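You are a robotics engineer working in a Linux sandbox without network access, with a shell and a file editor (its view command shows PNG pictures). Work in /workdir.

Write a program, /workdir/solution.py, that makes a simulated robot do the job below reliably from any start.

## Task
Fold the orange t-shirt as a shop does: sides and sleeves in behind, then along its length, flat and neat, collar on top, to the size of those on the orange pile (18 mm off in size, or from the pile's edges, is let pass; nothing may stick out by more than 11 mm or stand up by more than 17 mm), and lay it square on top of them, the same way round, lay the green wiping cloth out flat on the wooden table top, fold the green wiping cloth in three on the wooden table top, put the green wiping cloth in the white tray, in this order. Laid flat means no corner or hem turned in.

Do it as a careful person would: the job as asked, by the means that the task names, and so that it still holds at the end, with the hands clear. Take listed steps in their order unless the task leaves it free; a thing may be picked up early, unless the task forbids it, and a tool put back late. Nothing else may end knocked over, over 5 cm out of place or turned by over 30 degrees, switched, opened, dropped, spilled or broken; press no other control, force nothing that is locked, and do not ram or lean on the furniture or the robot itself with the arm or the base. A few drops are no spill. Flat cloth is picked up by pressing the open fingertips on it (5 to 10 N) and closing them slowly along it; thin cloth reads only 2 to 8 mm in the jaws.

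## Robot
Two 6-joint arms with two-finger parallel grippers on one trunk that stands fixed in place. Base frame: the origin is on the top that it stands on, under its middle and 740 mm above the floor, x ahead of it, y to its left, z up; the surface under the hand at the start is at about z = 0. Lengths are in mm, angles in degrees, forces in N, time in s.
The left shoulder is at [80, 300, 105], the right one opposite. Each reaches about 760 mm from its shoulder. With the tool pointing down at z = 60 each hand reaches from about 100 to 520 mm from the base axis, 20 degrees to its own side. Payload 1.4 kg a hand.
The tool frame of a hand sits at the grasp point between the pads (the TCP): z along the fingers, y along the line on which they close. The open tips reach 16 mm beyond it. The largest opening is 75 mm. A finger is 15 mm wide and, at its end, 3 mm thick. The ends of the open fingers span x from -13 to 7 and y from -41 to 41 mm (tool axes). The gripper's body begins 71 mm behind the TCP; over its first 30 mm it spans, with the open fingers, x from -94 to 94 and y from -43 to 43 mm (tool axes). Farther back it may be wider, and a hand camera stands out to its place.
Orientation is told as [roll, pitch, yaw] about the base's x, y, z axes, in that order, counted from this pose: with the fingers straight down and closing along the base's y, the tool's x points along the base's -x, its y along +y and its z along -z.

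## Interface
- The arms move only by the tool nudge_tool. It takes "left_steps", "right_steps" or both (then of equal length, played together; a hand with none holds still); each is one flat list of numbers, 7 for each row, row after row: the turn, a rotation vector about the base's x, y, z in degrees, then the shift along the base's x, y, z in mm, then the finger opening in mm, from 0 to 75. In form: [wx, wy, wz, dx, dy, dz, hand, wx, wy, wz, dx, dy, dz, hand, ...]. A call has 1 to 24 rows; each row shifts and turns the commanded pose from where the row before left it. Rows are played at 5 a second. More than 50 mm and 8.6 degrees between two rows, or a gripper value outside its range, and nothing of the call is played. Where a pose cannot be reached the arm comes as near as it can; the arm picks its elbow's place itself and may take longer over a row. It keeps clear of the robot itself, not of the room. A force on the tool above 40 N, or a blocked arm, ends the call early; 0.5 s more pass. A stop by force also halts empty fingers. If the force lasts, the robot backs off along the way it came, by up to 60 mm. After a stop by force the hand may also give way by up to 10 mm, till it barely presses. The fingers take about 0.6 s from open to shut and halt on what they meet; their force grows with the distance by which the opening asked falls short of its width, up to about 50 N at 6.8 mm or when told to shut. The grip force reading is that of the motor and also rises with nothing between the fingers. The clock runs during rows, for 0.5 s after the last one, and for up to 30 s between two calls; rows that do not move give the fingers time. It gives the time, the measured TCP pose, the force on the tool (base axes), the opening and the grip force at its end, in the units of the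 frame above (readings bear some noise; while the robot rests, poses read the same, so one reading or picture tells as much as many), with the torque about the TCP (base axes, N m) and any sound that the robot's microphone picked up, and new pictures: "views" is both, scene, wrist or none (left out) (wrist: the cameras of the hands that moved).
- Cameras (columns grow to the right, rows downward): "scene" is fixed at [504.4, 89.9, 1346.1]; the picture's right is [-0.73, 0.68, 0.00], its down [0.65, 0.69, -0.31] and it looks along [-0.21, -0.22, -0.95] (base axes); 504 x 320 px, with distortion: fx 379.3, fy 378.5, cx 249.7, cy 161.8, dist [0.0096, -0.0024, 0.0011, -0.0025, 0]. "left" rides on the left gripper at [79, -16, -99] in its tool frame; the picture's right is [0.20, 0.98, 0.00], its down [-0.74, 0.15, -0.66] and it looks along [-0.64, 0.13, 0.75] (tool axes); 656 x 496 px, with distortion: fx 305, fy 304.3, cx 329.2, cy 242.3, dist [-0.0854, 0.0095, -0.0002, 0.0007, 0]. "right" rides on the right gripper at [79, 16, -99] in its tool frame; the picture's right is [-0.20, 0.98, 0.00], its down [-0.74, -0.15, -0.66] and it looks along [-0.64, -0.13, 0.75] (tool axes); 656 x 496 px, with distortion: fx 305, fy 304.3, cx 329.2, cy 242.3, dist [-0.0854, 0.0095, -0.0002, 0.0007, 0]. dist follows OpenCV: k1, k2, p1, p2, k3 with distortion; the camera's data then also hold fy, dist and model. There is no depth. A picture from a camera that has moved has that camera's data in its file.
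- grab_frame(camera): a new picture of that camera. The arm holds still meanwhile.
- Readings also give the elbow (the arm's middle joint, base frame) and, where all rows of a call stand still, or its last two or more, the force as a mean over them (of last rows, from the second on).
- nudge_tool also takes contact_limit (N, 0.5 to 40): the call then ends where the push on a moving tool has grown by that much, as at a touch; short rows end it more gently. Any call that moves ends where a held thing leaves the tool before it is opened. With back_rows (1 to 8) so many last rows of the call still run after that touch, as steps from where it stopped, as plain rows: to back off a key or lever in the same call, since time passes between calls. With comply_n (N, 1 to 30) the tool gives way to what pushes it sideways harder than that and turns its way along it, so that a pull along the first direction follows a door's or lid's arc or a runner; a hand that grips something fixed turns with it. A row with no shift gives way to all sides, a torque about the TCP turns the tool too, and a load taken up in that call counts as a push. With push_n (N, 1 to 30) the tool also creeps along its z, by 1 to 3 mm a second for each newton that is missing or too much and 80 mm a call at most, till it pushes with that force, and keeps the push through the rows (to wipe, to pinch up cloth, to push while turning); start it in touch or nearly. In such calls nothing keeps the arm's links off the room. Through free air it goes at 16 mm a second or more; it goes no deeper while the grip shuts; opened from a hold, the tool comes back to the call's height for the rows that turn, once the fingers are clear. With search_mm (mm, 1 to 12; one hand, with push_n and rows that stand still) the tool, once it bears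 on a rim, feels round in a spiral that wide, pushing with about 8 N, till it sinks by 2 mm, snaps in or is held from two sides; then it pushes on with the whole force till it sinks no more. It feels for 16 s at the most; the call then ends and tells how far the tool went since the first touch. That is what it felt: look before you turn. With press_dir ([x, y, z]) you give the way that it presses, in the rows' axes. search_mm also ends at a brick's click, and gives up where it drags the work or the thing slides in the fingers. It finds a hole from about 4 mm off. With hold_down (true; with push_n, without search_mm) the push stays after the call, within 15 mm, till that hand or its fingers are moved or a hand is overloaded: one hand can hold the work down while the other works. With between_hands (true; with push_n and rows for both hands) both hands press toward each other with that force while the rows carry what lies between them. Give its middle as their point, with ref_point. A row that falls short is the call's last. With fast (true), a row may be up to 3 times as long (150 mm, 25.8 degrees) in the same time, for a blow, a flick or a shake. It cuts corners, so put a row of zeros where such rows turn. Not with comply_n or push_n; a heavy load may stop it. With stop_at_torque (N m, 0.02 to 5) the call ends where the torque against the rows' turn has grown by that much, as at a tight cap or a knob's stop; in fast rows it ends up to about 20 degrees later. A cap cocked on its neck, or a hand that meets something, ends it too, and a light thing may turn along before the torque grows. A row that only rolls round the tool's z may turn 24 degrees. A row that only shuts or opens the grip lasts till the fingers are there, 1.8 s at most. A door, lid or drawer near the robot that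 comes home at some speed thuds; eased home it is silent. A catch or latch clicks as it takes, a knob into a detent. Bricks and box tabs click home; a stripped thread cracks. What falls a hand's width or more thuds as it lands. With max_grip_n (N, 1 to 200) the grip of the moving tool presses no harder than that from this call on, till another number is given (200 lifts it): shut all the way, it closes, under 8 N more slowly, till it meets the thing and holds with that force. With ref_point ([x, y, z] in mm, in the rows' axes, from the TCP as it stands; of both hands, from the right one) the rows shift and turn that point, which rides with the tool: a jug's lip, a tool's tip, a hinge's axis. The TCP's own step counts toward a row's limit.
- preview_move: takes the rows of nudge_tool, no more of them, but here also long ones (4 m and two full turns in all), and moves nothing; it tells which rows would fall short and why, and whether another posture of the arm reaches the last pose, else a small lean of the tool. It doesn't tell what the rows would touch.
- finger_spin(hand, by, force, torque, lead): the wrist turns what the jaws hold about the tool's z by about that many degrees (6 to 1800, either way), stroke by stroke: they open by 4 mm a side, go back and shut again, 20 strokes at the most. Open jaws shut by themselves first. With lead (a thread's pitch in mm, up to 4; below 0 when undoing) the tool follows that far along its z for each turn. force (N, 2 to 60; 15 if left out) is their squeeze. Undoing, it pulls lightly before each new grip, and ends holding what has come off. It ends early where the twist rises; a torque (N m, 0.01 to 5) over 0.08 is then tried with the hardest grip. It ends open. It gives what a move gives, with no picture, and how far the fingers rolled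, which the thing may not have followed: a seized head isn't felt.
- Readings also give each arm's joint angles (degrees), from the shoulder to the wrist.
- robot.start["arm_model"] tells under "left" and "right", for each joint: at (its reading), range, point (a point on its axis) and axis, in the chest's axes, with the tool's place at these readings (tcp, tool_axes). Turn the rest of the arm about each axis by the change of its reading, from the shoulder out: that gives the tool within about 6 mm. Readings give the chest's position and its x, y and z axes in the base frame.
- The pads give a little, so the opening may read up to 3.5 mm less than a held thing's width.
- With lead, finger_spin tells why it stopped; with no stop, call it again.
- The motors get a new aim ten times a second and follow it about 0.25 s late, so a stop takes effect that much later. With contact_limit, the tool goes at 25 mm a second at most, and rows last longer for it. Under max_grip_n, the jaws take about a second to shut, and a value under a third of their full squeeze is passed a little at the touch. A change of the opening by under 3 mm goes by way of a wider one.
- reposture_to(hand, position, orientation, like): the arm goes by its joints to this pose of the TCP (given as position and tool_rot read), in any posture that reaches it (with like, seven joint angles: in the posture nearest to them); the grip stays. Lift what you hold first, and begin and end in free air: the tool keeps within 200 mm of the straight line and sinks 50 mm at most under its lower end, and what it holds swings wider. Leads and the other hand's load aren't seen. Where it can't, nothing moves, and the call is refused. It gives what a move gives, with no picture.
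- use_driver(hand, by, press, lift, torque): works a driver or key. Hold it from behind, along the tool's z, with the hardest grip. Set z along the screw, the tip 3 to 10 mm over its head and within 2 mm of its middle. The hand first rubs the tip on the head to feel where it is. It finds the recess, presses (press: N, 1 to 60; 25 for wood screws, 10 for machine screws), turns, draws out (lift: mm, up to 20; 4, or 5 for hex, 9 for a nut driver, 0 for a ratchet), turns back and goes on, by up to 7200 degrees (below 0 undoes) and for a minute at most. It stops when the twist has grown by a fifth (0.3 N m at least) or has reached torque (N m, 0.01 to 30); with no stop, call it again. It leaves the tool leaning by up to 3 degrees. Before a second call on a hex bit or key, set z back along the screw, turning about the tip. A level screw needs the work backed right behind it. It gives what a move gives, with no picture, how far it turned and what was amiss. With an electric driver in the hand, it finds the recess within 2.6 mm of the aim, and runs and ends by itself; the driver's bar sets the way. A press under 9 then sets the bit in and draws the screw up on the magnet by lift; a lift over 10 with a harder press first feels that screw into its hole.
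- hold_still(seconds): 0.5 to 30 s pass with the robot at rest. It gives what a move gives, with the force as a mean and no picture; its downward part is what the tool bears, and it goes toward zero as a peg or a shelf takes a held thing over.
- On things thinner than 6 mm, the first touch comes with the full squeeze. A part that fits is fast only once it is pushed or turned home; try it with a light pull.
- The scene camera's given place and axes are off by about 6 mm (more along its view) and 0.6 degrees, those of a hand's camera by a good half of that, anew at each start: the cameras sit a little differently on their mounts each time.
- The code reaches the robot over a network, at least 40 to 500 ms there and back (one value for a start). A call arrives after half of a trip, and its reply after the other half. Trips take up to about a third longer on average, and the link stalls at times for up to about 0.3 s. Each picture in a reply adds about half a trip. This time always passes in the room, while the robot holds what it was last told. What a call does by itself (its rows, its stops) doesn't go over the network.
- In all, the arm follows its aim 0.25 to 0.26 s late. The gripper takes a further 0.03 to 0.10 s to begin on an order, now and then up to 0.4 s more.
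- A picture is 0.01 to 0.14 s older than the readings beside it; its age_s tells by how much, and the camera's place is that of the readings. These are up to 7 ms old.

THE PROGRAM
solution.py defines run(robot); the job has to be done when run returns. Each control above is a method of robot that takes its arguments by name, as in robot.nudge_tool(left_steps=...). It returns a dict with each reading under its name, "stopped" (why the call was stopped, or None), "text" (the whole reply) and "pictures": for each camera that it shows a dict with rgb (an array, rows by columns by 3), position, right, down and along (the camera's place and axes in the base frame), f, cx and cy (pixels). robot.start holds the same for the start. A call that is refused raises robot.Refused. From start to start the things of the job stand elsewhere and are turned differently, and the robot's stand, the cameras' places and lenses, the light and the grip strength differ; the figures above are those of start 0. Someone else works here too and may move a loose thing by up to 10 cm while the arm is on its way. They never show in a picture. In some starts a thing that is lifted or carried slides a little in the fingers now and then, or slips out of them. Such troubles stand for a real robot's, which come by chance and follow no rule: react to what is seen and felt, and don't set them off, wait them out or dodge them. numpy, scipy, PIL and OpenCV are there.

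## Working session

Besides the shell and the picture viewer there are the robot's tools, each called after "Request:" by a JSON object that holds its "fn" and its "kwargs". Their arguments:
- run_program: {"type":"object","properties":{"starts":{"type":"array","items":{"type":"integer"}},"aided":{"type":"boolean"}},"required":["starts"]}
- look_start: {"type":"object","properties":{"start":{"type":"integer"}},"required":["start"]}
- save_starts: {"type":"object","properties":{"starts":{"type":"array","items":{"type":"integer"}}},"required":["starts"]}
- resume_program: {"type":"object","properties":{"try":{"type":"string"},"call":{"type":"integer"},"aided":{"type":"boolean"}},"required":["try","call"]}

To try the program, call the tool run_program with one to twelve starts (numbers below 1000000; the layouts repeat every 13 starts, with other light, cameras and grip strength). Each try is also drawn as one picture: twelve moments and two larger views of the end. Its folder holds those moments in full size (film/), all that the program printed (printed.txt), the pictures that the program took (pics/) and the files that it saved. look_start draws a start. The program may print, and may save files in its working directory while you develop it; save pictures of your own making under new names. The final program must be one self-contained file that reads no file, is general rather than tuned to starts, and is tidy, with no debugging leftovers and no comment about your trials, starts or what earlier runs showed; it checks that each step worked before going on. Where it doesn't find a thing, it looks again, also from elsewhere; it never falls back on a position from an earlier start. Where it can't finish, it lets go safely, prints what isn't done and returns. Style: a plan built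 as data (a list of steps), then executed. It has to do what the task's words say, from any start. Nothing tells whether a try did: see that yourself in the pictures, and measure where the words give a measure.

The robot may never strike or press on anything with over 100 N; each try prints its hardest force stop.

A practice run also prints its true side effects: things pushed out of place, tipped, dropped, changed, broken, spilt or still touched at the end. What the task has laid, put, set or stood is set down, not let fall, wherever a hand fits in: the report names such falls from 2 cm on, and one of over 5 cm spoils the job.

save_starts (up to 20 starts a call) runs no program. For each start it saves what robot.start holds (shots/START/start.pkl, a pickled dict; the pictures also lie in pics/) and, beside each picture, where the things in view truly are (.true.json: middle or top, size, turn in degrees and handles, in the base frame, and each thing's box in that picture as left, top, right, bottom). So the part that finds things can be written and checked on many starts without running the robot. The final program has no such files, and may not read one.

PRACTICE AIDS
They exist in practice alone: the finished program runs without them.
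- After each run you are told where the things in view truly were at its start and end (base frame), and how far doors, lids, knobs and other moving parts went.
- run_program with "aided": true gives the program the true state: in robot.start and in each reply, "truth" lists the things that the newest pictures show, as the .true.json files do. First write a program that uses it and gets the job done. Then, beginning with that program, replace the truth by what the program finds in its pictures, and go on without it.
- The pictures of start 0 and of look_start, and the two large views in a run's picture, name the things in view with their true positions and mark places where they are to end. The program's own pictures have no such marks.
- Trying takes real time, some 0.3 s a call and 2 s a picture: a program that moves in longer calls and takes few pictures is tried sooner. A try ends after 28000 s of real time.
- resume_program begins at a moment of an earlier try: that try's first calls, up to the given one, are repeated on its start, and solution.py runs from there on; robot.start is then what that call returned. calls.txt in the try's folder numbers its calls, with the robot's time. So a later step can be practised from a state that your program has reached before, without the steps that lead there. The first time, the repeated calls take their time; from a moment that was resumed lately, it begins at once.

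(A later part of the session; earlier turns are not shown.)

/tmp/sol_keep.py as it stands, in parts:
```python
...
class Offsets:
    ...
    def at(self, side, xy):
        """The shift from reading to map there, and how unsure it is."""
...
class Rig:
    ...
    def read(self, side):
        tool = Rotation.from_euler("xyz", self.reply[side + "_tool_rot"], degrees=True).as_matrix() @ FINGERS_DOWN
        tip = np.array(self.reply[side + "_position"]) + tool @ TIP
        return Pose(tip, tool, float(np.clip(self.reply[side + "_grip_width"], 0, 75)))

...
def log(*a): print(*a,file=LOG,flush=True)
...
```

Request:
{"fn": "run_program", "kwargs": {"starts": [2,32,21,13,25,27,30,31,36,42,46,48], "aided": true}}

```text
start 2: the program ran to its end; ended at 1266 s after 820 calls; force stops 3, the hardest at 40 N; side effects: wiper is still touched; picture: runs/031_start2/film.png
truly, at the start (base frame, mm): orange t-shirt middle [441.0, -249.0, 2.0], its own corners (two of the hem, then the upper outer ends) [[701.0, -67.0, 2.0], [701.0, -431.0, 3.0], [314.0, -524.0, 3.0], [314.0, 26.0, 3.0]], the middle of its top edge [217.0, -249.0, 2.0], 100% lying open; green wiping cloth middle [171.0, -631.0, 16.0], its own corners [[224.0, -726.0, 1.0], [159.0, -712.0, 1.0], [66.0, -648.0, 1.0], [236.0, -661.0, 3.0]], 27% lying open; wooden table top top [340.0, -159.0, 0.0], turned 90.0 degrees; wiper tray top [258.0, 222.0, 4.0], turned 109.0 degrees; white tray middle [258.0, 222.0, 13.0], turned 109.0 degrees; folded orange t-shirt middle [573.0, 213.0, 31.0], turned 93.0 degrees; folded orange t-shirt middle [573.0, 219.0, 10.0], turned 91.0 degrees
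truly, at the end (base frame, mm): orange t-shirt middle [597.0, 213.0, 54.0], its own corners (two of the hem, then the upper outer ends) [[470.0, 150.0, 44.0], [470.0, 292.0, 49.0], [621.0, 211.0, 46.0], [590.0, 226.0, 55.0]], the middle of its top edge [496.0, 187.0, 48.0], 29% lying open; green wiping cloth middle [508.0, -240.0, 5.0], its own corners [[375.0, -418.0, 5.0], [345.0, -190.0, 29.0], [643.0, -102.0, 27.0], [637.0, -283.0, 2.0]], 79% lying open; wooden table top top [340.0, -159.0, 0.0], turned 90.0 degrees; wiper tray top [258.0, 222.0, 4.0], turned 109.0 degrees; white tray middle [258.0, 222.0, 13.0], turned 109.0 degrees
Setback in the step 'lay the green cloth out flat': stopped in row 3 (right hand): the held thing left the tool; the commanded pose is now the measured one
Setback in the step 'lay the green cloth out flat': right hand out of reach, approached as far as the arm can: row 1 (row 1: the arm would meet the other arm; short by 15.0 mm and 6.0 degrees)
Setback in the step 'lay the green cloth out flat': stopped in row 9 (left hand): the arm was blocked; the commanded pose is now the measured one
Setback in the step 'lay the green cloth out flat': the green cloth's free corner is out of reach
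Setback in the step 'lay the green cloth out flat': the fingers shut on nothing
Setback in the step 'lay the green cloth out flat': stopped in row 9 (left hand): the arm was blocked; the commanded pose is now the measured one
Setback in the step 'lay the green cloth out flat': stopped in row 20 (left hand): the force on the tool passed its limit at 40 N (the readings are from after the stop); the commanded pose is now the measured one

start 32: the program ran to its end; ended at 823 s after 512 calls; force stops 3, the hardest at 40 N; side effects: none; picture: runs/031_start32/film.png
truly, at the start (base frame, mm): orange t-shirt middle [441.0, -249.0, 2.0], its own corners (two of the hem, then the upper outer ends) [[701.0, -67.0, 2.0], [701.0, -431.0, 3.0], [314.0, -524.0, 3.0], [314.0, 26.0, 3.0]], the middle of its top edge [217.0, -249.0, 2.0], 100% lying open; green wiping cloth middle [216.0, -639.0, 17.0], its own corners [[221.0, -756.0, 8.0], [186.0, -708.0, 1.0], [104.0, -635.0, 1.0], [313.0, -668.0, 2.0]], 30% lying open; wooden table top top [340.0, -159.0, 0.0], turned 90.0 degrees; wiper tray top [251.0, 267.0, 4.0], turned -92.0 degrees; white tray middle [251.0, 267.0, 13.0], turned -92.0 degrees; folded orange t-shirt middle [524.0, 190.0, 31.0], turned 86.0 degrees; folded orange t-shirt middle [526.0, 201.0, 10.0], turned 84.0 degrees
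truly, at the end (base frame, mm): orange t-shirt middle [554.0, 203.0, 58.0], its own corners (two of the hem, then the upper outer ends) [[517.0, 261.0, 48.0], [458.0, 255.0, 44.0], [564.0, 227.0, 72.0], [571.0, 164.0, 70.0]], the middle of its top edge [420.0, 196.0, 43.0], 28% lying open; green wiping cloth middle [262.0, 269.0, 12.0], its own corners [[208.0, 388.0, 37.0], [207.0, 150.0, 21.0], [296.0, 136.0, 17.0], [301.0, 388.0, 14.0]], 31% lying open; wooden table top top [340.0, -159.0, 0.0], turned 90.0 degrees; white tray middle [251.0, 267.0, 13.0], turned -92.0 degrees; folded orange t-shirt middle [524.0, 190.0, 31.0], turned 86.0 degrees; folded orange t-shirt middle [526.0, 201.0, 10.0], turned 84.0 degrees
Setback in the step 'lay the green cloth out flat': the green cloth is twisted
Setback in the step 'lay the green cloth out flat': the green cloth is twisted

start 21: the program ran to its end; ended at 899 s after 486 calls; force stops 0; side effects: none; picture: runs/031_start21/film.png
truly, at the start (base frame, mm): orange t-shirt middle [401.0, -233.0, 2.0], its own corners (two of the hem, then the upper outer ends) [[662.0, -52.0, 2.0], [659.0, -417.0, 3.0], [272.0, -506.0, 3.0], [276.0, 42.0, 3.0]], the middle of its top edge [177.0, -231.0, 2.0], 100% lying open; green wiping cloth middle [136.0, -647.0, 18.0], its own corners [[155.0, -756.0, 9.0], [110.0, -717.0, 1.0], [3.0, -608.0, 6.0], [206.0, -686.0, 6.0]], 27% lying open; wooden table top top [290.0, -159.0, 0.0], turned 90.0 degrees; wiper tray top [240.0, 226.0, 4.0], turned 90.0 degrees; folded orange t-shirt middle [500.0, 212.0, 31.0], turned 91.0 degrees; folded orange t-shirt middle [502.0, 220.0, 10.0], turned 89.0 degrees; white tray middle [240.0, 226.0, 13.0],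 turned 90.0 degrees
truly, at the end (base frame, mm): orange t-shirt middle [519.0, 211.0, 54.0], its own corners (two of the hem, then the upper outer ends) [[415.0, 135.0, 48.0], [402.0, 280.0, 47.0], [529.0, 188.0, 46.0], [512.0, 256.0, 58.0]], the middle of its top edge [399.0, 190.0, 50.0], 27% lying open; green wiping cloth middle [486.0, -216.0, 2.0], its own corners [[592.0, -69.0, 15.0], [654.0, -303.0, 3.0], [327.0, -378.0, 1.0], [311.0, -155.0, 1.0]], 92% lying open; wooden table top top [290.0, -159.0, 0.0], turned 90.0 degrees; wiper tray top [240.0, 226.0, 4.0], turned 90.0 degrees; white tray middle [240.0, 226.0, 13.0], turned 90.0 degrees; folded orange t-shirt middle [500.0, 212.0, 31.0], turned 91.0 degrees

start 13: the program ran to its end; ended at 474 s after 298 calls; force stops 0; side effects: none; picture: runs/031_start13/film.png
truly, at the start (base frame, mm): orange t-shirt middle [423.0, -229.0, 2.0], its own corners (two of the hem, then the upper outer ends) [[686.0, -51.0, 2.0], [679.0, -416.0, 3.0], [291.0, -501.0, 3.0], [301.0, 48.0, 3.0]], the middle of its top edge [199.0, -225.0, 2.0], 100% lying open; green wiping cloth middle [230.0, -614.0, 20.0], its own corners [[243.0, -724.0, 3.0], [199.0, -675.0, 1.0], [108.0, -598.0, 4.0], [307.0, -653.0, 1.0]], 28% lying open; wooden table top top [340.0, -159.0, 0.0], turned 90.0 degrees; wiper tray top [265.0, 266.0, 4.0], turned 76.0 degrees; white tray middle [265.0, 266.0, 13.0], turned 76.0 degrees; folded orange t-shirt middle [554.0, 129.0, 31.0], turned 83.0 degrees; folded orange t-shirt middle [557.0, 143.0, 10.0], turned 80.0 degrees
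truly, at the end (base frame, mm): orange t-shirt middle [577.0, 131.0, 53.0], its own corners (two of the hem, then the upper outer ends) [[450.0, 65.0, 48.0], [460.0, 212.0, 49.0], [596.0, 114.0, 46.0], [592.0, 161.0, 54.0]], the middle of its top edge [460.0, 126.0, 47.0], 28% lying open; green wiping cloth middle [276.0, 253.0, 12.0], its own corners [[176.0, 157.0, 11.0], [300.0, 351.0, 28.0], [328.0, 373.0, 19.0], [284.0, 126.0, 13.0]], 30% lying open; wooden table top top [340.0, -159.0, 0.0], turned 90.0 degrees; wiper tray top [265.0, 266.0, 4.0], turned 76.0 degrees; white tray middle [265.0, 266.0, 13.0], turned 76.0 degrees; folded orange t-shirt middle [554.0, 129.0, 31.0], turned 83.0 degrees; folded orange t-shirt middle [557.0, 143.0, 10.0], turned 80.0 degrees

start 25: the program ran to its end; ended at 487 s after 280 calls; force stops 4, the hardest at 40 N; side effects: none; picture: runs/031_start25/film.png
truly, at the start (base frame, mm): orange t-shirt middle [423.0, -234.0, 2.0], its own corners (two of the hem, then the upper outer ends) [[685.0, -55.0, 2.0], [680.0, -420.0, 3.0], [292.0, -507.0, 3.0], [300.0, 42.0, 3.0]], the middle of its top edge [199.0, -231.0, 2.0], 100% lying open; green wiping cloth middle [190.0, -632.0, 21.0], its own corners [[202.0, -729.0, 6.0], [130.0, -676.0, 1.0], [81.0, -585.0, 1.0], [255.0, -700.0, 1.0]], 23% lying open; wooden table top top [340.0, -159.0, 0.0], turned 90.0 degrees; wiper tray top [290.0, 226.0, 4.0], turned 90.0 degrees; white tray middle [290.0, 226.0, 13.0], turned 90.0 degrees; folded orange t-shirt middle [547.0, 225.0, 31.0], turned 93.0 degrees; folded orange t-shirt middle [547.0, 232.0, 10.0], turned 91.0 degrees
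truly, at the end (base frame, mm): orange t-shirt middle [560.0, 222.0, 55.0], its own corners (two of the hem, then the upper outer ends) [[463.0, 172.0, 43.0], [455.0, 307.0, 48.0], [593.0, 230.0, 46.0], [536.0, 243.0, 61.0]], the middle of its top edge [442.0, 214.0, 43.0], 27% lying open; green wiping cloth middle [289.0, 215.0, 11.0], its own corners [[324.0, 352.0, 5.0], [340.0, 109.0, 15.0], [246.0, 95.0, 27.0], [230.0, 314.0, 23.0]], 30% lying open; wooden table top top [340.0, -159.0, 0.0], turned 90.0 degrees; wiper tray top [290.0, 226.0, 4.0], turned 90.0 degrees; white tray middle [290.0, 226.0, 13.0], turned 90.0 degrees; folded orange t-shirt middle [547.0, 225.0, 31.0], turned 93.0 degrees; folded orange t-shirt middle [547.0, 232.0, 10.0], turned 91.0 degrees

start 27: the program ran to its end; ended at 431 s after 262 calls; force stops 0; side effects: none; picture: runs/031_start27/film.png
truly, at the start (base frame, mm): orange t-shirt middle [441.0, -249.0, 2.0], its own corners (two of the hem, then the upper outer ends) [[701.0, -67.0, 2.0], [701.0, -431.0, 3.0], [314.0, -524.0, 3.0], [314.0, 26.0, 3.0]], the middle of its top edge [217.0, -249.0, 2.0], 100% lying open; green wiping cloth middle [142.0, -624.0, 16.0], its own corners [[146.0, -738.0, 1.0], [97.0, -679.0, 1.0], [15.0, -573.0, 1.0], [222.0, -669.0, 1.0]], 29% lying open; wooden table top top [340.0, -159.0, 0.0], turned 90.0 degrees; wiper tray top [258.0, 216.0, 4.0], turned -89.0 degrees; white tray middle [258.0, 216.0, 13.0], turned -89.0 degrees; folded orange t-shirt middle [523.0, 164.0, 31.0], turned 100.0 degrees; folded orange t-shirt middle [520.0, 165.0, 10.0], turned 97.0 degrees
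truly, at the end (base frame, mm): orange t-shirt middle [543.0, 169.0, 54.0], its own corners (two of the hem, then the upper outer ends) [[445.0, 75.0, 49.0], [408.0, 216.0, 48.0], [570.0, 172.0, 47.0], [550.0, 202.0, 61.0]], the middle of its top edge [430.0, 138.0, 48.0], 27% lying open; green wiping cloth middle [257.0, 210.0, 11.0], its own corners [[289.0, 343.0, 8.0], [303.0, 105.0, 17.0], [222.0, 86.0, 23.0], [194.0, 306.0, 34.0]], 31% lying open; wooden table top top [340.0, -159.0, 0.0], turned 90.0 degrees; wiper tray top [258.0, 216.0, 4.0], turned -89.0 degrees; white tray middle [258.0, 216.0, 13.0], turned -89.0 degrees; folded orange t-shirt middle [523.0, 164.0, 31.0], turned 100.0 degrees; folded orange t-shirt middle [520.0, 165.0, 10.0], turned 97.0 degrees

start 30: the program ran to its end; ended at 459 s after 310 calls; force stops 0; side effects: none; picture: runs/031_start30/film.png
truly, at the start (base frame, mm): orange t-shirt middle [441.0, -249.0, 2.0], its own corners (two of the hem, then the upper outer ends) [[701.0, -67.0, 2.0], [701.0, -431.0, 3.0], [314.0, -524.0, 3.0], [314.0, 26.0, 3.0]], the middle of its top edge [217.0, -249.0, 2.0], 100% lying open; green wiping cloth middle [200.0, -637.0, 19.0], its own corners [[201.0, -751.0, 8.0], [160.0, -697.0, 1.0], [101.0, -624.0, 1.0], [304.0, -678.0, 1.0]], 27% lying open; wooden table top top [340.0, -159.0, 0.0], turned 90.0 degrees; wiper tray top [267.0, 240.0, 4.0], turned -77.0 degrees; white tray middle [267.0, 240.0, 13.0], turned -77.0 degrees; folded orange t-shirt middle [566.0, 133.0, 31.0], turned 94.0 degrees; folded orange t-shirt middle [566.0, 139.0, 10.0], turned 91.0 degrees
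truly, at the end (base frame, mm): orange t-shirt middle [595.0, 146.0, 56.0], its own corners (two of the hem, then the upper outer ends) [[544.0, 159.0, 43.0], [468.0, 205.0, 48.0], [594.0, 148.0, 46.0], [652.0, 81.0, 56.0]], the middle of its top edge [463.0, 117.0, 43.0], 28% lying open; green wiping cloth middle [266.0, 233.0, 10.0], its own corners [[170.0, 324.0, 24.0], [272.0, 109.0, 35.0], [347.0, 124.0, 5.0], [266.0, 362.0, 22.0]], 33% lying open; wooden table top top [340.0, -159.0, 0.0], turned 90.0 degrees; wiper tray top [267.0, 240.0, 4.0], turned -77.0 degrees; white tray middle [267.0, 240.0, 13.0], turned -77.0 degrees; folded orange t-shirt middle [566.0, 132.0, 31.0], turned 94.0 degrees; folded orange t-shirt middle [566.0, 139.0, 10.0], turned 91.0 degrees
Setback in the step 'lay the green cloth out flat': stopped in row 15 (right hand): the held thing left the tool; the commanded pose is now the measured one

start 31: the program ran to its end; ended at 470 s after 314 calls; force stops 3, the hardest at 40 N; side effects: none; picture: runs/031_start31/film.png
truly, at the start (base frame, mm): orange t-shirt middle [441.0, -249.0, 2.0], its own corners (two of the hem, then the upper outer ends) [[701.0, -67.0, 2.0], [701.0, -431.0, 3.0], [314.0, -524.0, 3.0], [314.0, 26.0, 3.0]], the middle of its top edge [217.0, -249.0, 2.0], 100% lying open; green wiping cloth middle [137.0, -631.0, 19.0], its own corners [[176.0, -738.0, 6.0], [123.0, -707.0, 1.0], [35.0, -634.0, 1.0], [247.0, -623.0, 1.0]], 27% lying open; wooden table top top [340.0, -159.0, 0.0], turned 90.0 degrees; wiper tray top [290.0, 226.0, 4.0], turned 90.0 degrees; white tray middle [290.0, 226.0, 13.0], turned 90.0 degrees; folded orange t-shirt middle [556.0, 151.0, 31.0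], turned 104.0 degrees; folded orange t-shirt middle [554.0, 153.0, 10.0], turned 101.0 degrees
truly, at the end (base frame, mm): orange t-shirt middle [588.0, 135.0, 54.0], its own corners (two of the hem, then the upper outer ends) [[537.0, 103.0, 48.0], [685.0, 60.0, 11.0], [555.0, 235.0, 42.0], [571.0, 157.0, 42.0]], the middle of its top edge [439.0, 115.0, 43.0], 31% lying open; green wiping cloth middle [296.0, 231.0, 10.0], its own corners [[234.0, 318.0, 9.0], [322.0, 128.0, 32.0], [340.0, 103.0, 21.0], [271.0, 339.0, 11.0]], 29% lying open; wooden table top top [340.0, -159.0, 0.0], turned 90.0 degrees; wiper tray top [290.0, 226.0, 4.0], turned 90.0 degrees; white tray middle [290.0, 226.0, 13.0], turned 90.0 degrees; folded orange t-shirt middle [556.0, 151.0, 31.0], turned 104.0 degrees; folded orange t-shirt middle [554.0, 153.0, 10.0], turned 101.0 degrees
Setback in the step 'lay the green cloth out flat': stopped in row 5 (right hand): the held thing left the tool; the commanded pose is now the measured one

start 36: the program ran to its end; ended at 631 s after 398 calls; force stops 0; side effects: none; picture: runs/031_start36/film.png
truly, at the start (base frame, mm): orange t-shirt middle [441.0, -249.0, 2.0], its own corners (two of the hem, then the upper outer ends) [[701.0, -67.0, 2.0], [701.0, -431.0, 3.0], [314.0, -524.0, 3.0], [314.0, 26.0, 3.0]], the middle of its top edge [217.0, -249.0, 2.0], 100% lying open; green wiping cloth middle [175.0, -628.0, 16.0], its own corners [[197.0, -733.0, 1.0], [140.0, -693.0, 1.0], [45.0, -611.0, 1.0], [254.0, -658.0, 1.0]], 30% lying open; wooden table top top [340.0, -159.0, 0.0], turned 90.0 degrees; wiper tray top [290.0, 226.0, 4.0], turned 90.0 degrees; white tray middle [290.0, 226.0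, 13.0], turned 90.0 degrees; folded orange t-shirt middle [552.0, 226.0, 31.0], turned 97.0 degrees; folded orange t-shirt middle [550.0, 230.0, 10.0], turned 94.0 degrees
truly, at the end (base frame, mm): orange t-shirt middle [570.0, 230.0, 54.0], its own corners (two of the hem, then the upper outer ends) [[473.0, 145.0, 49.0], [440.0, 299.0, 49.0], [599.0, 215.0, 46.0], [594.0, 245.0, 50.0]], the middle of its top edge [450.0, 208.0, 50.0], 27% lying open; green wiping cloth middle [288.0, 242.0, 9.0], its own corners [[338.0, 115.0, 7.0], [314.0, 356.0, 18.0], [206.0, 356.0, 17.0], [255.0, 122.0, 35.0]], 34% lying open; wooden table top top [340.0, -159.0, 0.0], turned 90.0 degrees; wiper tray top [290.0, 226.0, 4.0], turned 90.0 degrees; white tray middle [290.0, 226.0, 13.0], turned 90.0 degrees; folded orange t-shirt middle [552.0, 226.0, 31.0], turned 97.0 degrees; folded orange t-shirt middle [550.0, 230.0, 10.0], turned 94.0 degrees

start 42: the program ran to its end; ended at 1080 s after 710 calls; force stops 0; side effects: none; picture: runs/031_start42/film.png
truly, at the start (base frame, mm): orange t-shirt middle [391.0, -249.0, 2.0], its own corners (two of the hem, then the upper outer ends) [[651.0, -67.0, 2.0], [651.0, -431.0, 3.0], [264.0, -524.0, 3.0], [264.0, 26.0, 3.0]], the middle of its top edge [167.0, -249.0, 2.0], 100% lying open; green wiping cloth middle [98.0, -620.0, 20.0], its own corners [[127.0, -715.0, 5.0], [67.0, -678.0, 1.0], [-25.0, -602.0, 4.0], [180.0, -660.0, 1.0]], 23% lying open; wooden table top top [290.0, -159.0, 0.0], turned 90.0 degrees; wiper tray top [240.0, 226.0, 4.0], turned 90.0 degrees; white tray middle [240.0, 226.0, 13.0], turned 90.0 degrees; folded orange t-shirt middle [515.0, 91.0, 31.0], turned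 91.0 degrees; folded orange t-shirt middle [518.0, 99.0, 10.0], turned 89.0 degrees
truly, at the end (base frame, mm): orange t-shirt middle [539.0, 100.0, 52.0], its own corners (two of the hem, then the upper outer ends) [[506.0, 117.0, 43.0], [430.0, 164.0, 48.0], [557.0, 114.0, 62.0], [578.0, 43.0, 50.0]], the middle of its top edge [401.0, 101.0, 43.0], 32% lying open; green wiping cloth middle [246.0, 228.0, 11.0], its own corners [[214.0, 112.0, 33.0], [178.0, 306.0, 21.0], [267.0, 350.0, 23.0], [277.0, 118.0, 13.0]], 31% lying open; wooden table top top [290.0, -159.0, 0.0], turned 90.0 degrees; wiper tray top [240.0, 226.0, 4.0], turned 90.0 degrees; white tray middle [240.0, 226.0, 13.0], turned 90.0 degrees; folded orange t-shirt middle [515.0, 91.0, 31.0], turned 91.0 degrees; folded orange t-shirt middle [518.0, 99.0, 10.0], turned 89.0 degrees
Setback in the step 'lay the green cloth out flat': the green cloth's free corner is out of reach

start 46: the program ran to its end; ended at 728 s after 426 calls; force stops 1, the hardest at 40 N; side effects: none; picture: runs/031_start46/film.png
truly, at the start (base frame, mm): orange t-shirt middle [441.0, -249.0, 2.0], its own corners (two of the hem, then the upper outer ends) [[701.0, -67.0, 2.0], [701.0, -431.0, 3.0], [314.0, -524.0, 3.0], [314.0, 26.0, 3.0]], the middle of its top edge [217.0, -249.0, 2.0], 100% lying open; green wiping cloth middle [178.0, -642.0, 19.0], its own corners [[216.0, -750.0, 1.0], [147.0, -708.0, 1.0], [57.0, -626.0, 1.0], [262.0, -684.0, 1.0]], 28% lying open; wooden table top top [340.0, -159.0, 0.0], turned 90.0 degrees; wiper tray top [290.0, 226.0, 4.0], turned 90.0 degrees; white tray middle [290.0, 226.0, 13.0], turned 90.0 degrees; folded orange t-shirt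 middle [574.0, 187.0, 31.0], turned 94.0 degrees; folded orange t-shirt middle [573.0, 193.0, 10.0], turned 91.0 degrees
truly, at the end (base frame, mm): orange t-shirt middle [587.0, 175.0, 54.0], its own corners (two of the hem, then the upper outer ends) [[473.0, 103.0, 46.0], [476.0, 236.0, 47.0], [621.0, 172.0, 46.0], [604.0, 204.0, 55.0]], the middle of its top edge [467.0, 167.0, 45.0], 27% lying open; green wiping cloth middle [281.0, 224.0, 9.0], its own corners [[303.0, 361.0, 5.0], [338.0, 119.0, 18.0], [237.0, 92.0, 20.0], [240.0, 329.0, 9.0]], 34% lying open; wooden table top top [340.0, -159.0, 0.0], turned 90.0 degrees; wiper tray top [290.0, 226.0, 4.0], turned 90.0 degrees; white tray middle [290.0, 226.0, 13.0], turned 90.0 degrees; folded orange t-shirt middle [574.0, 187.0, 31.0], turned 94.0 degrees; folded orange t-shirt middle [573.0, 193.0, 10.0], turned 91.0 degrees
Setback in the step 'lay the green cloth out flat': the fingers shut on nothing
Setback in the step 'lay the green cloth out flat': the green cloth is twisted
Setback in the step 'lay the green cloth out flat': the cloth is not where it was seen
Setback in the step 'lay the green cloth out flat': the cloth is not where it was seen

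start 48: the program ran to its end; ended at 346 s after 231 calls; force stops 0; side effects: none; picture: runs/031_start48/film.png
truly, at the start (base frame, mm): orange t-shirt middle [391.0, -249.0, 2.0], its own corners (two of the hem, then the upper outer ends) [[651.0, -67.0, 2.0], [651.0, -431.0, 3.0], [264.0, -524.0, 3.0], [264.0, 26.0, 3.0]], the middle of its top edge [167.0, -249.0, 2.0], 100% lying open; green wiping cloth middle [108.0, -633.0, 19.0], its own corners [[140.0, -733.0, 1.0], [83.0, -700.0, 1.0], [9.0, -638.0, 3.0], [177.0, -663.0, 3.0]], 27% lying open; wooden table top top [290.0, -159.0, 0.0], turned 90.0 degrees; wiper tray top [240.0, 226.0, 4.0], turned 90.0 degrees; folded orange t-shirt middle [502.0, 145.0, 31.0], turned 99.0 degrees; white tray middle [240.0, 226.0, 13.0], turned 90.0 degrees; folded orange t-shirt middle [499.0, 147.0, 10.0], turned 97.0 degrees
truly, at the end (base frame, mm): orange t-shirt middle [508.0, 147.0, 53.0], its own corners (two of the hem, then the upper outer ends) [[417.0, 45.0, 48.0], [386.0, 206.0, 48.0], [509.0, 124.0, 46.0], [480.0, 188.0, 58.0]], the middle of its top edge [388.0, 119.0, 49.0], 28% lying open; green wiping cloth middle [220.0, 242.0, 13.0], its own corners [[149.0, 326.0, 47.0], [167.0, 121.0, 5.0], [270.0, 116.0, 23.0], [215.0, 358.0, 12.0]], 29% lying open; wooden table top top [290.0, -159.0, 0.0], turned 90.0 degrees; wiper tray top [240.0, 226.0, 4.0], turned 90.0 degrees; white tray middle [240.0, 226.0, 13.0], turned 90.0 degrees; folded orange t-shirt middle [502.0, 145.0, 31.0], turned 99.0 degrees; folded orange t-shirt middle [499.0, 147.0, 10.0], turned 97.0 degrees
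```

```bash
cd /workdir; S="2 32 21 13 25 27 30 31 36 42 46 48"; python3 /tmp/an/pile.py 031 $S 2>&1 | cut -c1-200; for s in $S; do echo $s $(grep -E "^LEFT|TIMEUP" runs/031_start$s/log.txt | cut -c1-80); done
```

```text
2 centre [24. -1.] neck [-78. -22.] hem [array([-106.,  -58.]), array([-99.,  84.])] [215.0, 244.0, 21.0]
32 centre [29. 15.] neck [-104.   -1.] hem [array([-12.,  70.]), array([-70.,  60.])] [215.0, 244.0, 21.0]
21 centre [19. -1.] neck [-101.  -20.] hem [array([-86., -76.]), array([-97.,  70.])] [215.0, 244.0, 21.0]
13 centre [23.  5.] neck [-93. -14.] hem [array([-95., -76.]), array([-103.,   71.])] [215.0, 244.0, 21.0]
25 centre [13. -4.] neck [-105.   -5.] hem [array([-87., -49.]), array([-88.,  87.])] [215.0, 244.0, 21.0]
27 centre [21.  1.] neck [-96.  -9.] hem [array([-92., -74.]), array([-104.,   71.])] [215.0, 244.0, 21.0]
30 centre [30. 11.] neck [-104.   -9.] hem [array([-20.,  27.]), array([-93.,  79.])] [215.0, 244.0, 21.0]
31 centre [ 27. -23.] neck [-122.   -7.] hem [array([-30., -42.]), array([ 103., -120.])] [215.0, 244.0, 21.0]
36 centre [18.  2.] neck [-103.   -5.] hem [array([-88., -71.]), array([-102.,   86.])] [215.0, 244.0, 21.0]
Traceback (most recent call last):
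  File "/tmp/an/pile.py", line 7, in <module>
    rig,d,L,P,get=load(run,s); T=open(d+'/log.txt').read().split('ROUND')[0]
                  ~~~~^^^^^^^
  File "/tmp/land.py", line 8, in load
    class R: start=pickle.load(open(f'/workdir/shots/{s}/start.pkl','rb'))
  File "/tmp/land.py", line 8, in R
    class R: start=pickle.load(open(f'/workdir/shots/{s}/start.pkl','rb'))
                               ~~~~^^^^^^^^^^^^^^^^^^^^^^^^^^^^^^^^^^^^^^
FileNotFoundError: [Errno 2] No such file or directory: '/workdir/shots/42/start.pkl'
2 LEFT [] wall 1005 TIMEUP
32 LEFT [] wall 951 LEFT [] wall 2045
21 LEFT [] wall 862 LEFT ['lay the green cloth out flat', "fold the green cloth's near third in", "b
13 LEFT [] wall 800 LEFT [] wall 1350
25 LEFT [] wall 1163 LEFT [] wall 1593
27 LEFT [] wall 835 LEFT [] wall 1298
30 LEFT [] wall 1019 LEFT [] wall 1496
31 LEFT [] wall 1083 LEFT [] wall 1595
36 LEFT [] wall 895 LEFT [] wall 1697
42 LEFT [] wall 887 LEFT [] wall 2548
46 LEFT [] wall 862 LEFT [] wall 1735
48 LEFT [] wall 836 LEFT [] wall 1188
```

View /workdir/v/a.png

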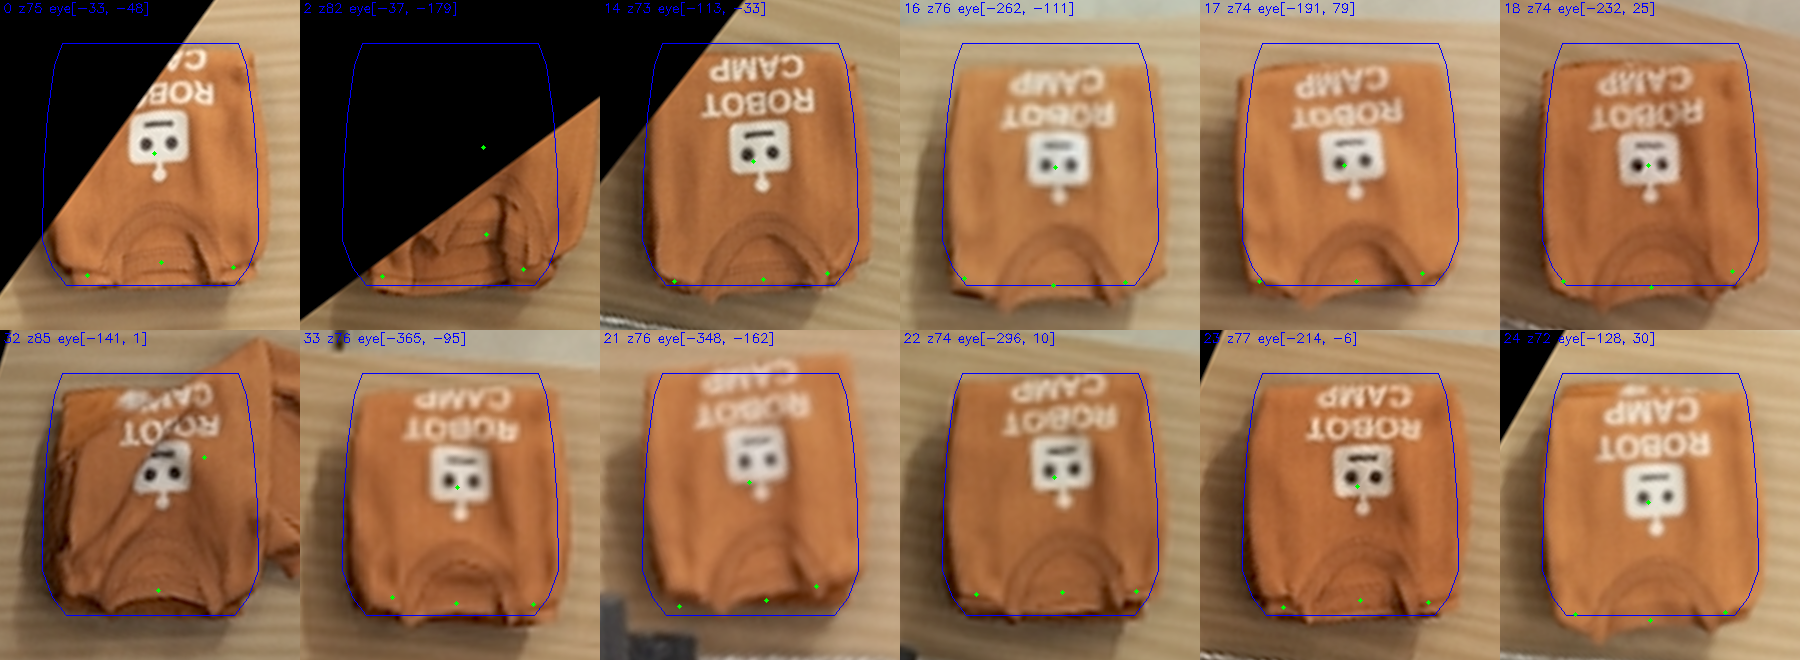

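Request:
{"fn": "save_starts", "kwargs": {"starts": [42,46,48]}}

```text
shots/42: start.pkl, pics/000_scene.true.json, pics/000_right.true.json, pics/000_left.true.json
shots/46: start.pkl, pics/000_scene.true.json, pics/000_right.true.json, pics/000_left.true.json
shots/48: start.pkl, pics/000_scene.true.json, pics/000_right.true.json, pics/000_left.true.json
```

```bash
cd /workdir; S="2 32 21 13 25 27 30 31 36 42 46 48"; python3 /tmp/an/pile.py 031 $S 2>&1 | cut -c1-200 | tail -3; cat /tmp/land.py | head -30; cat /tmp/sh.py
```

```text
42 centre [24.  9.] neck [-114.   12.] hem [array([-9., 26.]), array([-84.,  74.])] [215.0, 244.0, 21.0]
46 centre [ 12. -13.] neck [-108.  -12.] hem [array([-107.,  -77.]), array([-94.,  56.])] [215.0, 244.0, 21.0]
48 centre [6. 1.] neck [-117.   -8.] hem [array([-100.,  -85.]), array([-105.,   78.])] [215.0, 244.0, 21.0]
import sys; sys.path.insert(0,'/tmp')
import pickle,numpy as np,cv2,re
from PIL import Image
from pk import pics
for f in 'a_kin b_cam c_rig d_see e_hand'.split(): exec(open(f'/workdir/src/{f}.py').read())
np.set_printoptions(precision=1,suppress=True,linewidth=200)
def load(run,s):
    class R: start=pickle.load(open(f'/workdir/shots/{s}/start.pkl','rb'))
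    rig=Rig(R); d,L,P=pics(run,s)
    def get(n):
        e,f=P[n]; cam=e['kw']['camera']; rig.reply=[x for x in L if x['n']<n and 'left_position' in x][-1]
        return Picture(dict(e['pictures'][cam],rgb=np.array(Image.open(f).convert('RGB')))),cam,(rig.read(cam) if cam in SIDES else None)
    return rig,d,L,P,get
if __name__=='__main__':
    ok=0
    for n in range(0):
        class R: start=pickle.load(open(f'/workdir/shots/{n}/start.pkl','rb'))
        rig=Rig(R); r=[Picture(R.start['pictures'][s]).mount_error(rig.read(s)) for s in SIDES]
        print(n,*[None if v is None else v for v in r],end=' | ')
    for s in (3,6,2):
        rig,d,L,P,get=load('020',s); M={'left':[],'right':[]}; N={'left':0,'right':0}
        for n in P:
            if P[n][0]['kw']['camera'] in SIDES and get(n)[2].opening>20:
                p,cam,h=get(n); m=p.mount_error(h); N[cam]+=1
                if m is not None: M[cam].append(m)
        print(); print(s,{c:(len(M[c]),N[c],np.median(M[c],0),np.std(M[c],0)) for c in SIDES})
import sys,re,ast,numpy as np
run=sys.argv[1]
for s in sys.argv[2:]:
    T=open(f'/workdir/runs/{run}_start{s}/log.txt').read().split('ROUND')[0]
    out=[]
    for l in T.splitlines():
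        if l.startswith('VARIANT'): out.append(re.sub(r"[{}' ]",'',l[8:]))
        if l.startswith('STEP'): out.append({"left":'L',"right":'R'}.get(l.split()[4],None) or {'bring':'swing','fold':'half','turn':'turn','lay':'stack'}[l.split()[1]])
        if l.startswith('hem'): out.append('hem'+str([round(v) for v in ast.literal_eval(l[4:]).values()]))
        if l.startswith('TRUTH'):
            t=ast.literal_eval(l[l.index('{'):])
            if t['lies_open']<0.33 and t['top_z']<130:
                A,B=[np.array(c[:2]) for c in t['own_corners'][:2]]; m=(A+B)/2; v=(A-B)/np.linalg.norm(A-B); n=np.array(t['neck'][:2])-m
                out.append(f"z{t['top_z']:.0f}({n@[v[1],-v[0]]:.0f},{n@v:.0f})")
        if l.startswith('MISS'): out.append('m'+''.join(x[0] for x in re.findall('left|right',l)))
        if l.startswith('SETBACK'): out.append('!'+l[8:40])
        if l.startswith('packet') and not out[-1].startswith('p'): out.append('p'+'x'.join(l.split()[-3:-1]))
        if l.startswith('beyond'): out.append('b'+l.split()[-1])
        if l.startswith('LEFT'): out.append('wall'+l.split()[-1])
    print(s,' '.join(out))
```

View /workdir/v/a.png

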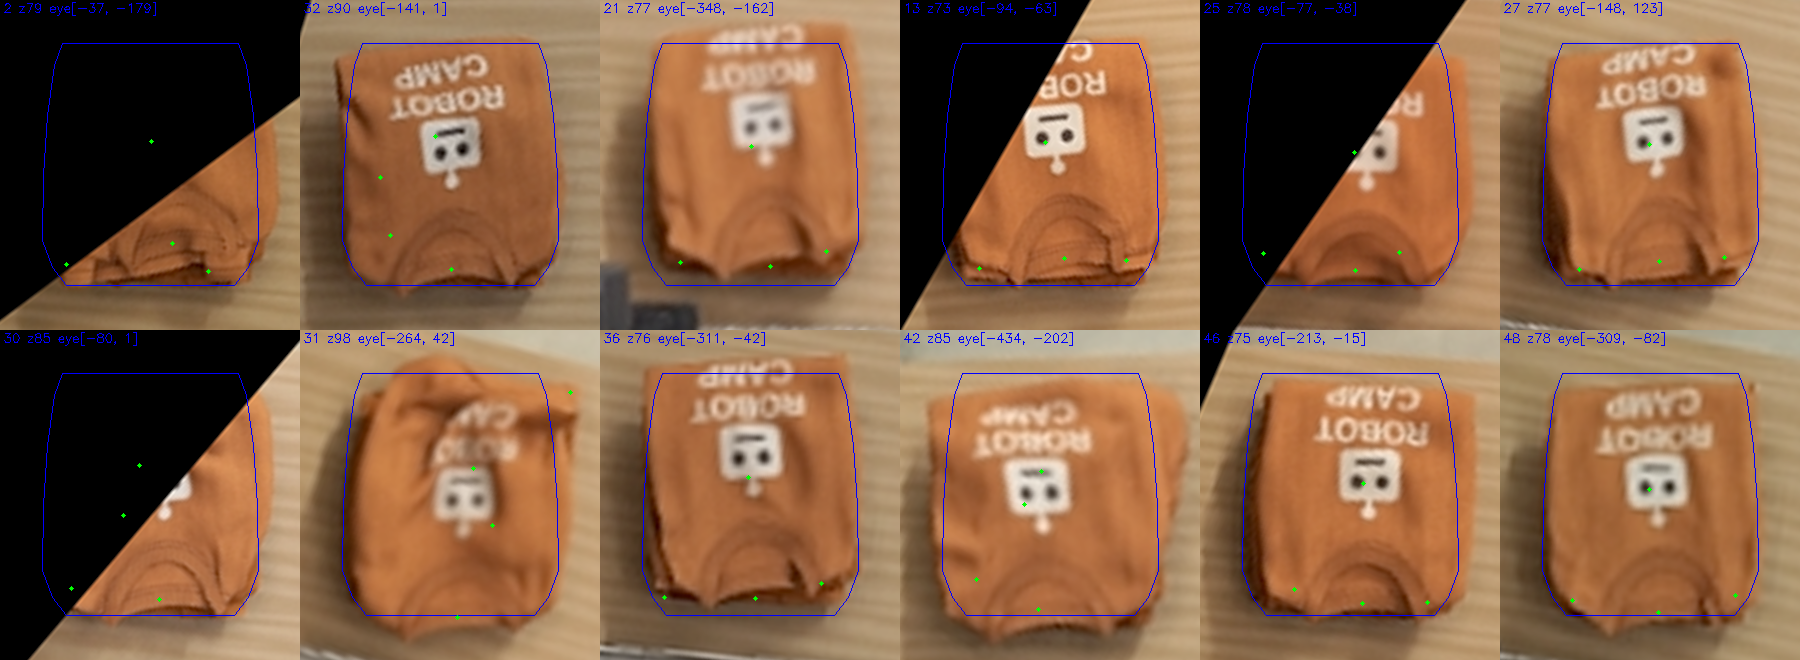

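```bash
cd /workdir; S="2 32 21 13 25 27 30 31 36 42 46 48"; python3 /tmp/sh.py 031 $S; cat > /tmp/an/pk.py <<'EOF'
import sys,re,ast,numpy as np
run=sys.argv[1]
for s in sys.argv[2:]:
    T=open(f'/workdir/runs/{run}_start{s}/log.txt').read().split('ROUND')[0]
    pre,T=T.split('STEP lay the shirt on the pile',1); out=[]
    t=ast.literal_eval([l[l.index('{'):] for l in (pre+T.split('block')[0]).splitlines() if l.startswith('TRUTH')][-1])
    A,B=[np.array(c[:2]) for c in t['own_corners'][:2]]; m=(A+B)/2; v=(B-A)/np.linalg.norm(A-B); u=np.array([v[1],-v[0]])
    if u[0]<0: u,v=-u,-v
    out.append('neck %.0f,%.0f'%((np.array(t['neck'][:2])-m)@u,(np.array(t['neck'][:2])-m)@v))
    for l in T.splitlines():
        if l.startswith('edge'):
            a=re.findall(r'\[([^]]*)\]|None',l); e0=np.array(a[0].split(),float); e1=np.array(a[1].split(),float) if a[1] else e0*np.nan
            out.append('%s d(%.0f,%.0f)'%(l.split()[1][0],(e1-e0)@u,(e1-e0)@v))
        if ' shut  ' in l or ' held  ' in l:
            for k in re.finditer(r'\|([lr]) \[([^]]*)\] err\[([^]]*)\] rot\[[^]]*\] F\[([^]]*)\] w([\d.]+)',l):
                p=np.array(k.group(2).split(),float); F=np.array(k.group(4).split(),float)
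                if 'shut' in l: out.append('%s at(%.0f,%.0f) z%.0f F%.1f w%s'%(k.group(1),(p[:2]-m)@u,(p[:2]-m)@v,p[2],F[2],k.group(5)))
        if l.startswith('jaws'): out.append('hang '+l.split()[-1]); break
    print(s,' | '.join(out))
EOF
python3 /tmp/an/pk.py 031 $S; echo; python3 /tmp/an/pk.py 026 0 2 14 16 17 18 32 33 21 22 23 24
```

```text
2 L R swing p490x198 half hem[102, -10] hem[27, 3] z44(-23,31) p247x215 turn p247x215 z38(-30,31) p258x213 stack p258x213 mr z92(-20,27) z81(-25,34) z79(-25,34) z79(-26,34) z79(-26,34) b18 wall1005
32 L R swing p487x202 half hem[-15, -9] z46(1,16) p238x223 turn p238x223 z45(1,15) p241x217 stack p241x217 mlr mr z101(60,-74) z98(57,-76) z90(52,-74) z90(55,-73) z90(55,-73) b20 wall951
21 L R swing p496x199 half hem[13, -8] z43(5,20) p232x211 turn p232x211 z41(4,20) p236x208 stack p236x208 z88(11,16) z81(11,17) z78(11,17) z77(11,17) z77(11,17) b7 wall862
13 L R swing p490x200 half hem[12, -13] z39(-6,11) p239x212 turn p239x212 z36(-9,12) p244x210 stack p244x210 z84(-3,10) z83(-5,12) z81(-5,11) z73(-6,12) z73(-6,12) b10 wall800
25 L R swing p489x199 half hem[9, 0] z34(5,25) p245x216 turn p245x216 z33(-1,25) p246x213 stack p246x213 mlr ml z89(22,20) z83(20,25) z78(19,25) z78(18,24) z78(18,24) b19 wall1163
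27 L R swing p485x197 half hem[5, -5] z46(-4,10) p233x207 turn p233x207 z43(-5,10) p236x205 stack p236x205 z84(-1,8) z83(-1,8) z77(-1,8) z77(-1,8) z77(-1,8) b7 wall835
30 L R swing p489x204 half hem[9, -8] z42(-1,31) p241x221 turn p241x221 z40(-5,33) p245x218 stack p245x218 mr mr mr z117(79,3) z115(79,3) z85(78,-0) z85(78,-3) z85(78,-3) b20 wall1019
31 L R swing p491x208 half hem[-5, -2] z33(-2,18) p241x227 turn p241x227 z33(-3,16) p241x221 stack p241x221 mlr ml ml z122(-8,173) z120(-17,173) z98(-18,174) z98(-16,175) z98(-16,175) b31 wall1083
36 L R swing p490x202 half hem[-16, -10] z34(3,11) p239x211 turn p239x211 z33(-2,12) p239x209 stack p239x209 ml z85(13,7) z77(10,12) z76(11,11) z76(9,12) z76(9,12) b12 wall895
42 L R swing p501x204 half hem[-21, -14] z40(10,9) p246x219 turn p246x219 z40(7,10) p245x215 stack p245x215 ml z89(68,-31) z89(66,-34) z86(66,-37) z85(69,-36) z85(69,-36) b34 wall887
46 L R swing p491x198 half hem[-9, -14] z42(1,4) p236x208 turn p236x208 z37(-1,4) p242x206 stack p242x206 z87(6,2) z77(7,3) z76(7,3) z75(7,3) z75(7,3) b22 wall862
48 L R swing p498x204 half hem[3, -21] z48(13,7) p237x213 turn p237x213 z46(10,7) p241x209 stack p241x209 z97(21,0) z85(17,4) z84(15,4) z78(14,4) z78(14,4) b11 wall836
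2 neck 30,-31 | l d(17,2) | r d(-1,6) | l at(33,42) z19 F7.2 w7.2 | r at(49,-82) z-2 F3.0 w4.1 | r d(3,-6) | r at(60,-76) z-2 F4.2 w4.8 | hang 198
32 neck -1,-15 | l d(14,-1) | r d(2,-0) | l at(38,89) z-0 F4.1 w3.9 | r at(55,-96) z3 F6.2 w3.5 | l d(1,2) | r d(5,2) | l at(39,86) z-1 F5.1 w5.3 | r at(65,-80) z4 F6.4 w3.9 | r d(3,-1) | r at(58,-95) z5 F1.1 w24.6 | r at(74,-74) z5 F6.4 w4.3 | hang 178
21 neck -4,-20 | l d(8,0) | r d(nan,nan) | l at(28,66) z18 F5.8 w6.4 | r at(56,-79) z7 F7.0 w5.2 | hang 177
13 neck 9,-12 | l d(8,1) | r d(2,-0) | l at(31,64) z17 F6.5 w6.3 | r at(50,-79) z1 F5.5 w5.2 | hang 185
25 neck 1,-25 | l d(nan,nan) | r d(3,0) | l at(14,72) z16 F1.2 w18.5 | r at(50,-118) z8 F1.8 w27.4 | l at(15,74) z16 F1.5 w8.4 | r at(52,-116) z9 F1.0 w17.7 | l d(nan,nan) | r d(0,1) | l at(9,80) z11 F0.9 w21.9 | r at(53,-103) z9 F0.8 w31.9 | l at(13,80) z11 F0.3 w21.9 | r at(55,-104) z9 F1.4 w31.1 | l d(nan,nan) | l at(23,53) z14 F7.4 w7.7 | hang 184
27 neck 5,-10 | l d(9,0) | r d(0,-0) | l at(33,69) z20 F6.1 w6.1 | r at(56,-83) z8 F8.0 w4.8 | hang 177
30 neck 5,-33 | l d(15,2) | r d(5,-0) | l at(34,63) z15 F7.0 w5.6 | r at(60,-97) z3 F6.0 w3.0 | r d(3,2) | r at(70,-87) z6 F6.6 w3.7 | r d(-0,1) | r at(71,-82) z4 F6.2 w3.9 | r d(5,-1) | r at(88,-75) z6 F6.6 w4.6 | hang 182
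31 neck 3,-16 | l d(8,-2) | r d(4,-1) | l at(38,75) z13 F5.8 w3.8 | r at(63,-96) z7 F8.8 w4.0 | l d(1,1) | r d(6,-0) | l at(32,90) z12 F0.3 w20.4 | r at(66,-102) z8 F0.8 w30.5 | l at(44,74) z12 F6.0 w3.6 | r at(79,-88) z8 F7.9 w6.7 | l d(3,0) | l at(35,83) z13 F0.4 w22.8 | l at(41,78) z12 F1.2 w10.1 | l d(9,0) | l at(61,55) z13 F5.9 w4.6 | hang 178
36 neck 2,-12 | l d(5,-1) | r d(0,-1) | l at(34,82) z5 F4.6 w2.7 | r at(56,-89) z6 F5.4 w5.2 | l d(-0,-0) | l at(41,69) z9 F6.1 w6.7 | hang 179
42 neck -7,-10 | l d(13,1) | r d(7,-1) | l at(36,86) z11 F5.6 w3.1 | r at(63,-92) z6 F6.5 w4.4 | l d(-13,-2) | l at(27,68) z12 F4.1 w6.3 | hang 185
46 neck 1,-4 | l d(7,0) | r d(-0,-1) | l at(25,106) z11 F0.9 w23.4 | r at(38,-89) z6 F1.4 w27.3 | l at(38,86) z10 F5.2 w4.7 | r at(56,-76) z6 F5.7 w6.5 | hang 183
48 neck -10,-7 | l d(12,1) | r d(4,-0) | l at(35,64) z22 F5.9 w6.2 | r at(52,-83) z2 F5.7 w4.7 | hang 182

0 neck 14,-7 | l d(9,-3) | r d(-0,2) | l at(38,55) z17 F7.5 w4.0 | r at(51,-74) z3 F4.1 w4.9 | l d(3,4) | l at(44,45) z17 F8.7 w6.3 | hang 188
2 neck 30,-37 | l d(18,3) | r d(6,4) | l at(33,42) z16 F7.5 w5.3 | r at(65,-93) z-1 F2.7 w4.5 | hang 201
14 neck 2,-14 | l d(13,1) | r d(4,1) | l at(36,61) z18 F7.7 w6.2 | r at(59,-86) z8 F6.8 w4.4 | r d(1,-2) | r at(69,-79) z7 F6.6 w6.0 | hang 189
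16 neck -0,-14 | l d(12,1) | r d(6,-1) | l at(39,77) z10 F6.4 w4.3 | r at(62,-95) z7 F5.2 w4.1 | r d(3,1) | r at(69,-85) z7 F6.8 w4.8 | hang 181
17 neck 6,-19 | l d(11,1) | r d(4,1) | l at(40,63) z15 F6.5 w6.6 | r at(60,-94) z5 F5.8 w4.0 | r d(6,-3) | r at(68,-102) z6 F1.5 w17.4 | r at(76,-89) z5 F6.5 w5.1 | hang 180
18 neck -1,-7 | l d(12,1) | r d(4,-1) | l at(40,72) z14 F7.7 w6.3 | r at(62,-87) z8 F6.5 w4.3 | hang 184
32 neck 9,-19 | l d(8,1) | r d(4,-1) | l at(42,90) z-2 F3.7 w0.2 | r at(58,-102) z4 F6.0 w3.8 | l d(0,1) | r d(5,-0) | l at(44,85) z-3 F4.1 w0.2 | r at(71,-95) z5 F4.9 w4.0 | l d(0,0) | r d(-0,0) | l at(35,99) z3 F1.0 w29.4 | r at(56,-112) z6 F0.7 w39.8 | l at(46,80) z-1 F3.9 w2.2 | r at(75,-92) z4 F5.9 w4.1 | l d(nan,nan) | r d(3,-1) | l at(43,94) z1 F0.4 w24.4 | r at(67,-107) z5 F0.1 w34.1 | l at(53,74) z-2 F4.0 w2.1 | r at(86,-88) z3 F5.4 w4.4 | hang 175
33 neck 4,2 | l d(5,-2) | r d(0,-0) | l at(37,76) z10 F6.9 w4.1 | r at(51,-73) z6 F5.2 w6.5 | l d(3,5) | l at(40,70) z10 F6.3 w6.9 | hang 187
21 neck 0,-19 | l d(7,-0) | r d(nan,nan) | l at(32,57) z17 F8.9 w6.1 | r at(55,-85) z7 F5.8 w4.3 | hang 182
22 neck 5,-6 | l d(9,-1) | r d(0,-1) | l at(35,59) z20 F8.2 w6.6 | r at(50,-77) z2 F4.6 w4.5 | hang 188
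23 neck 6,0 | l d(9,-0) | r d(0,-0) | l at(34,74) z8 F5.8 w4.5 | r at(55,-73) z6 F7.2 w5.5 | hang 189
24 neck -1,-5 | l d(13,2) | r d(6,-1) | l at(30,89) z7 F7.5 w3.8 | r at(62,-85) z9 F8.1 w4.0 | l d(2,-1) | r d(3,1) | l at(37,78) z8 F6.5 w6.2 | r at(71,-72) z9 F8.6 w6.4 | hang 182
```

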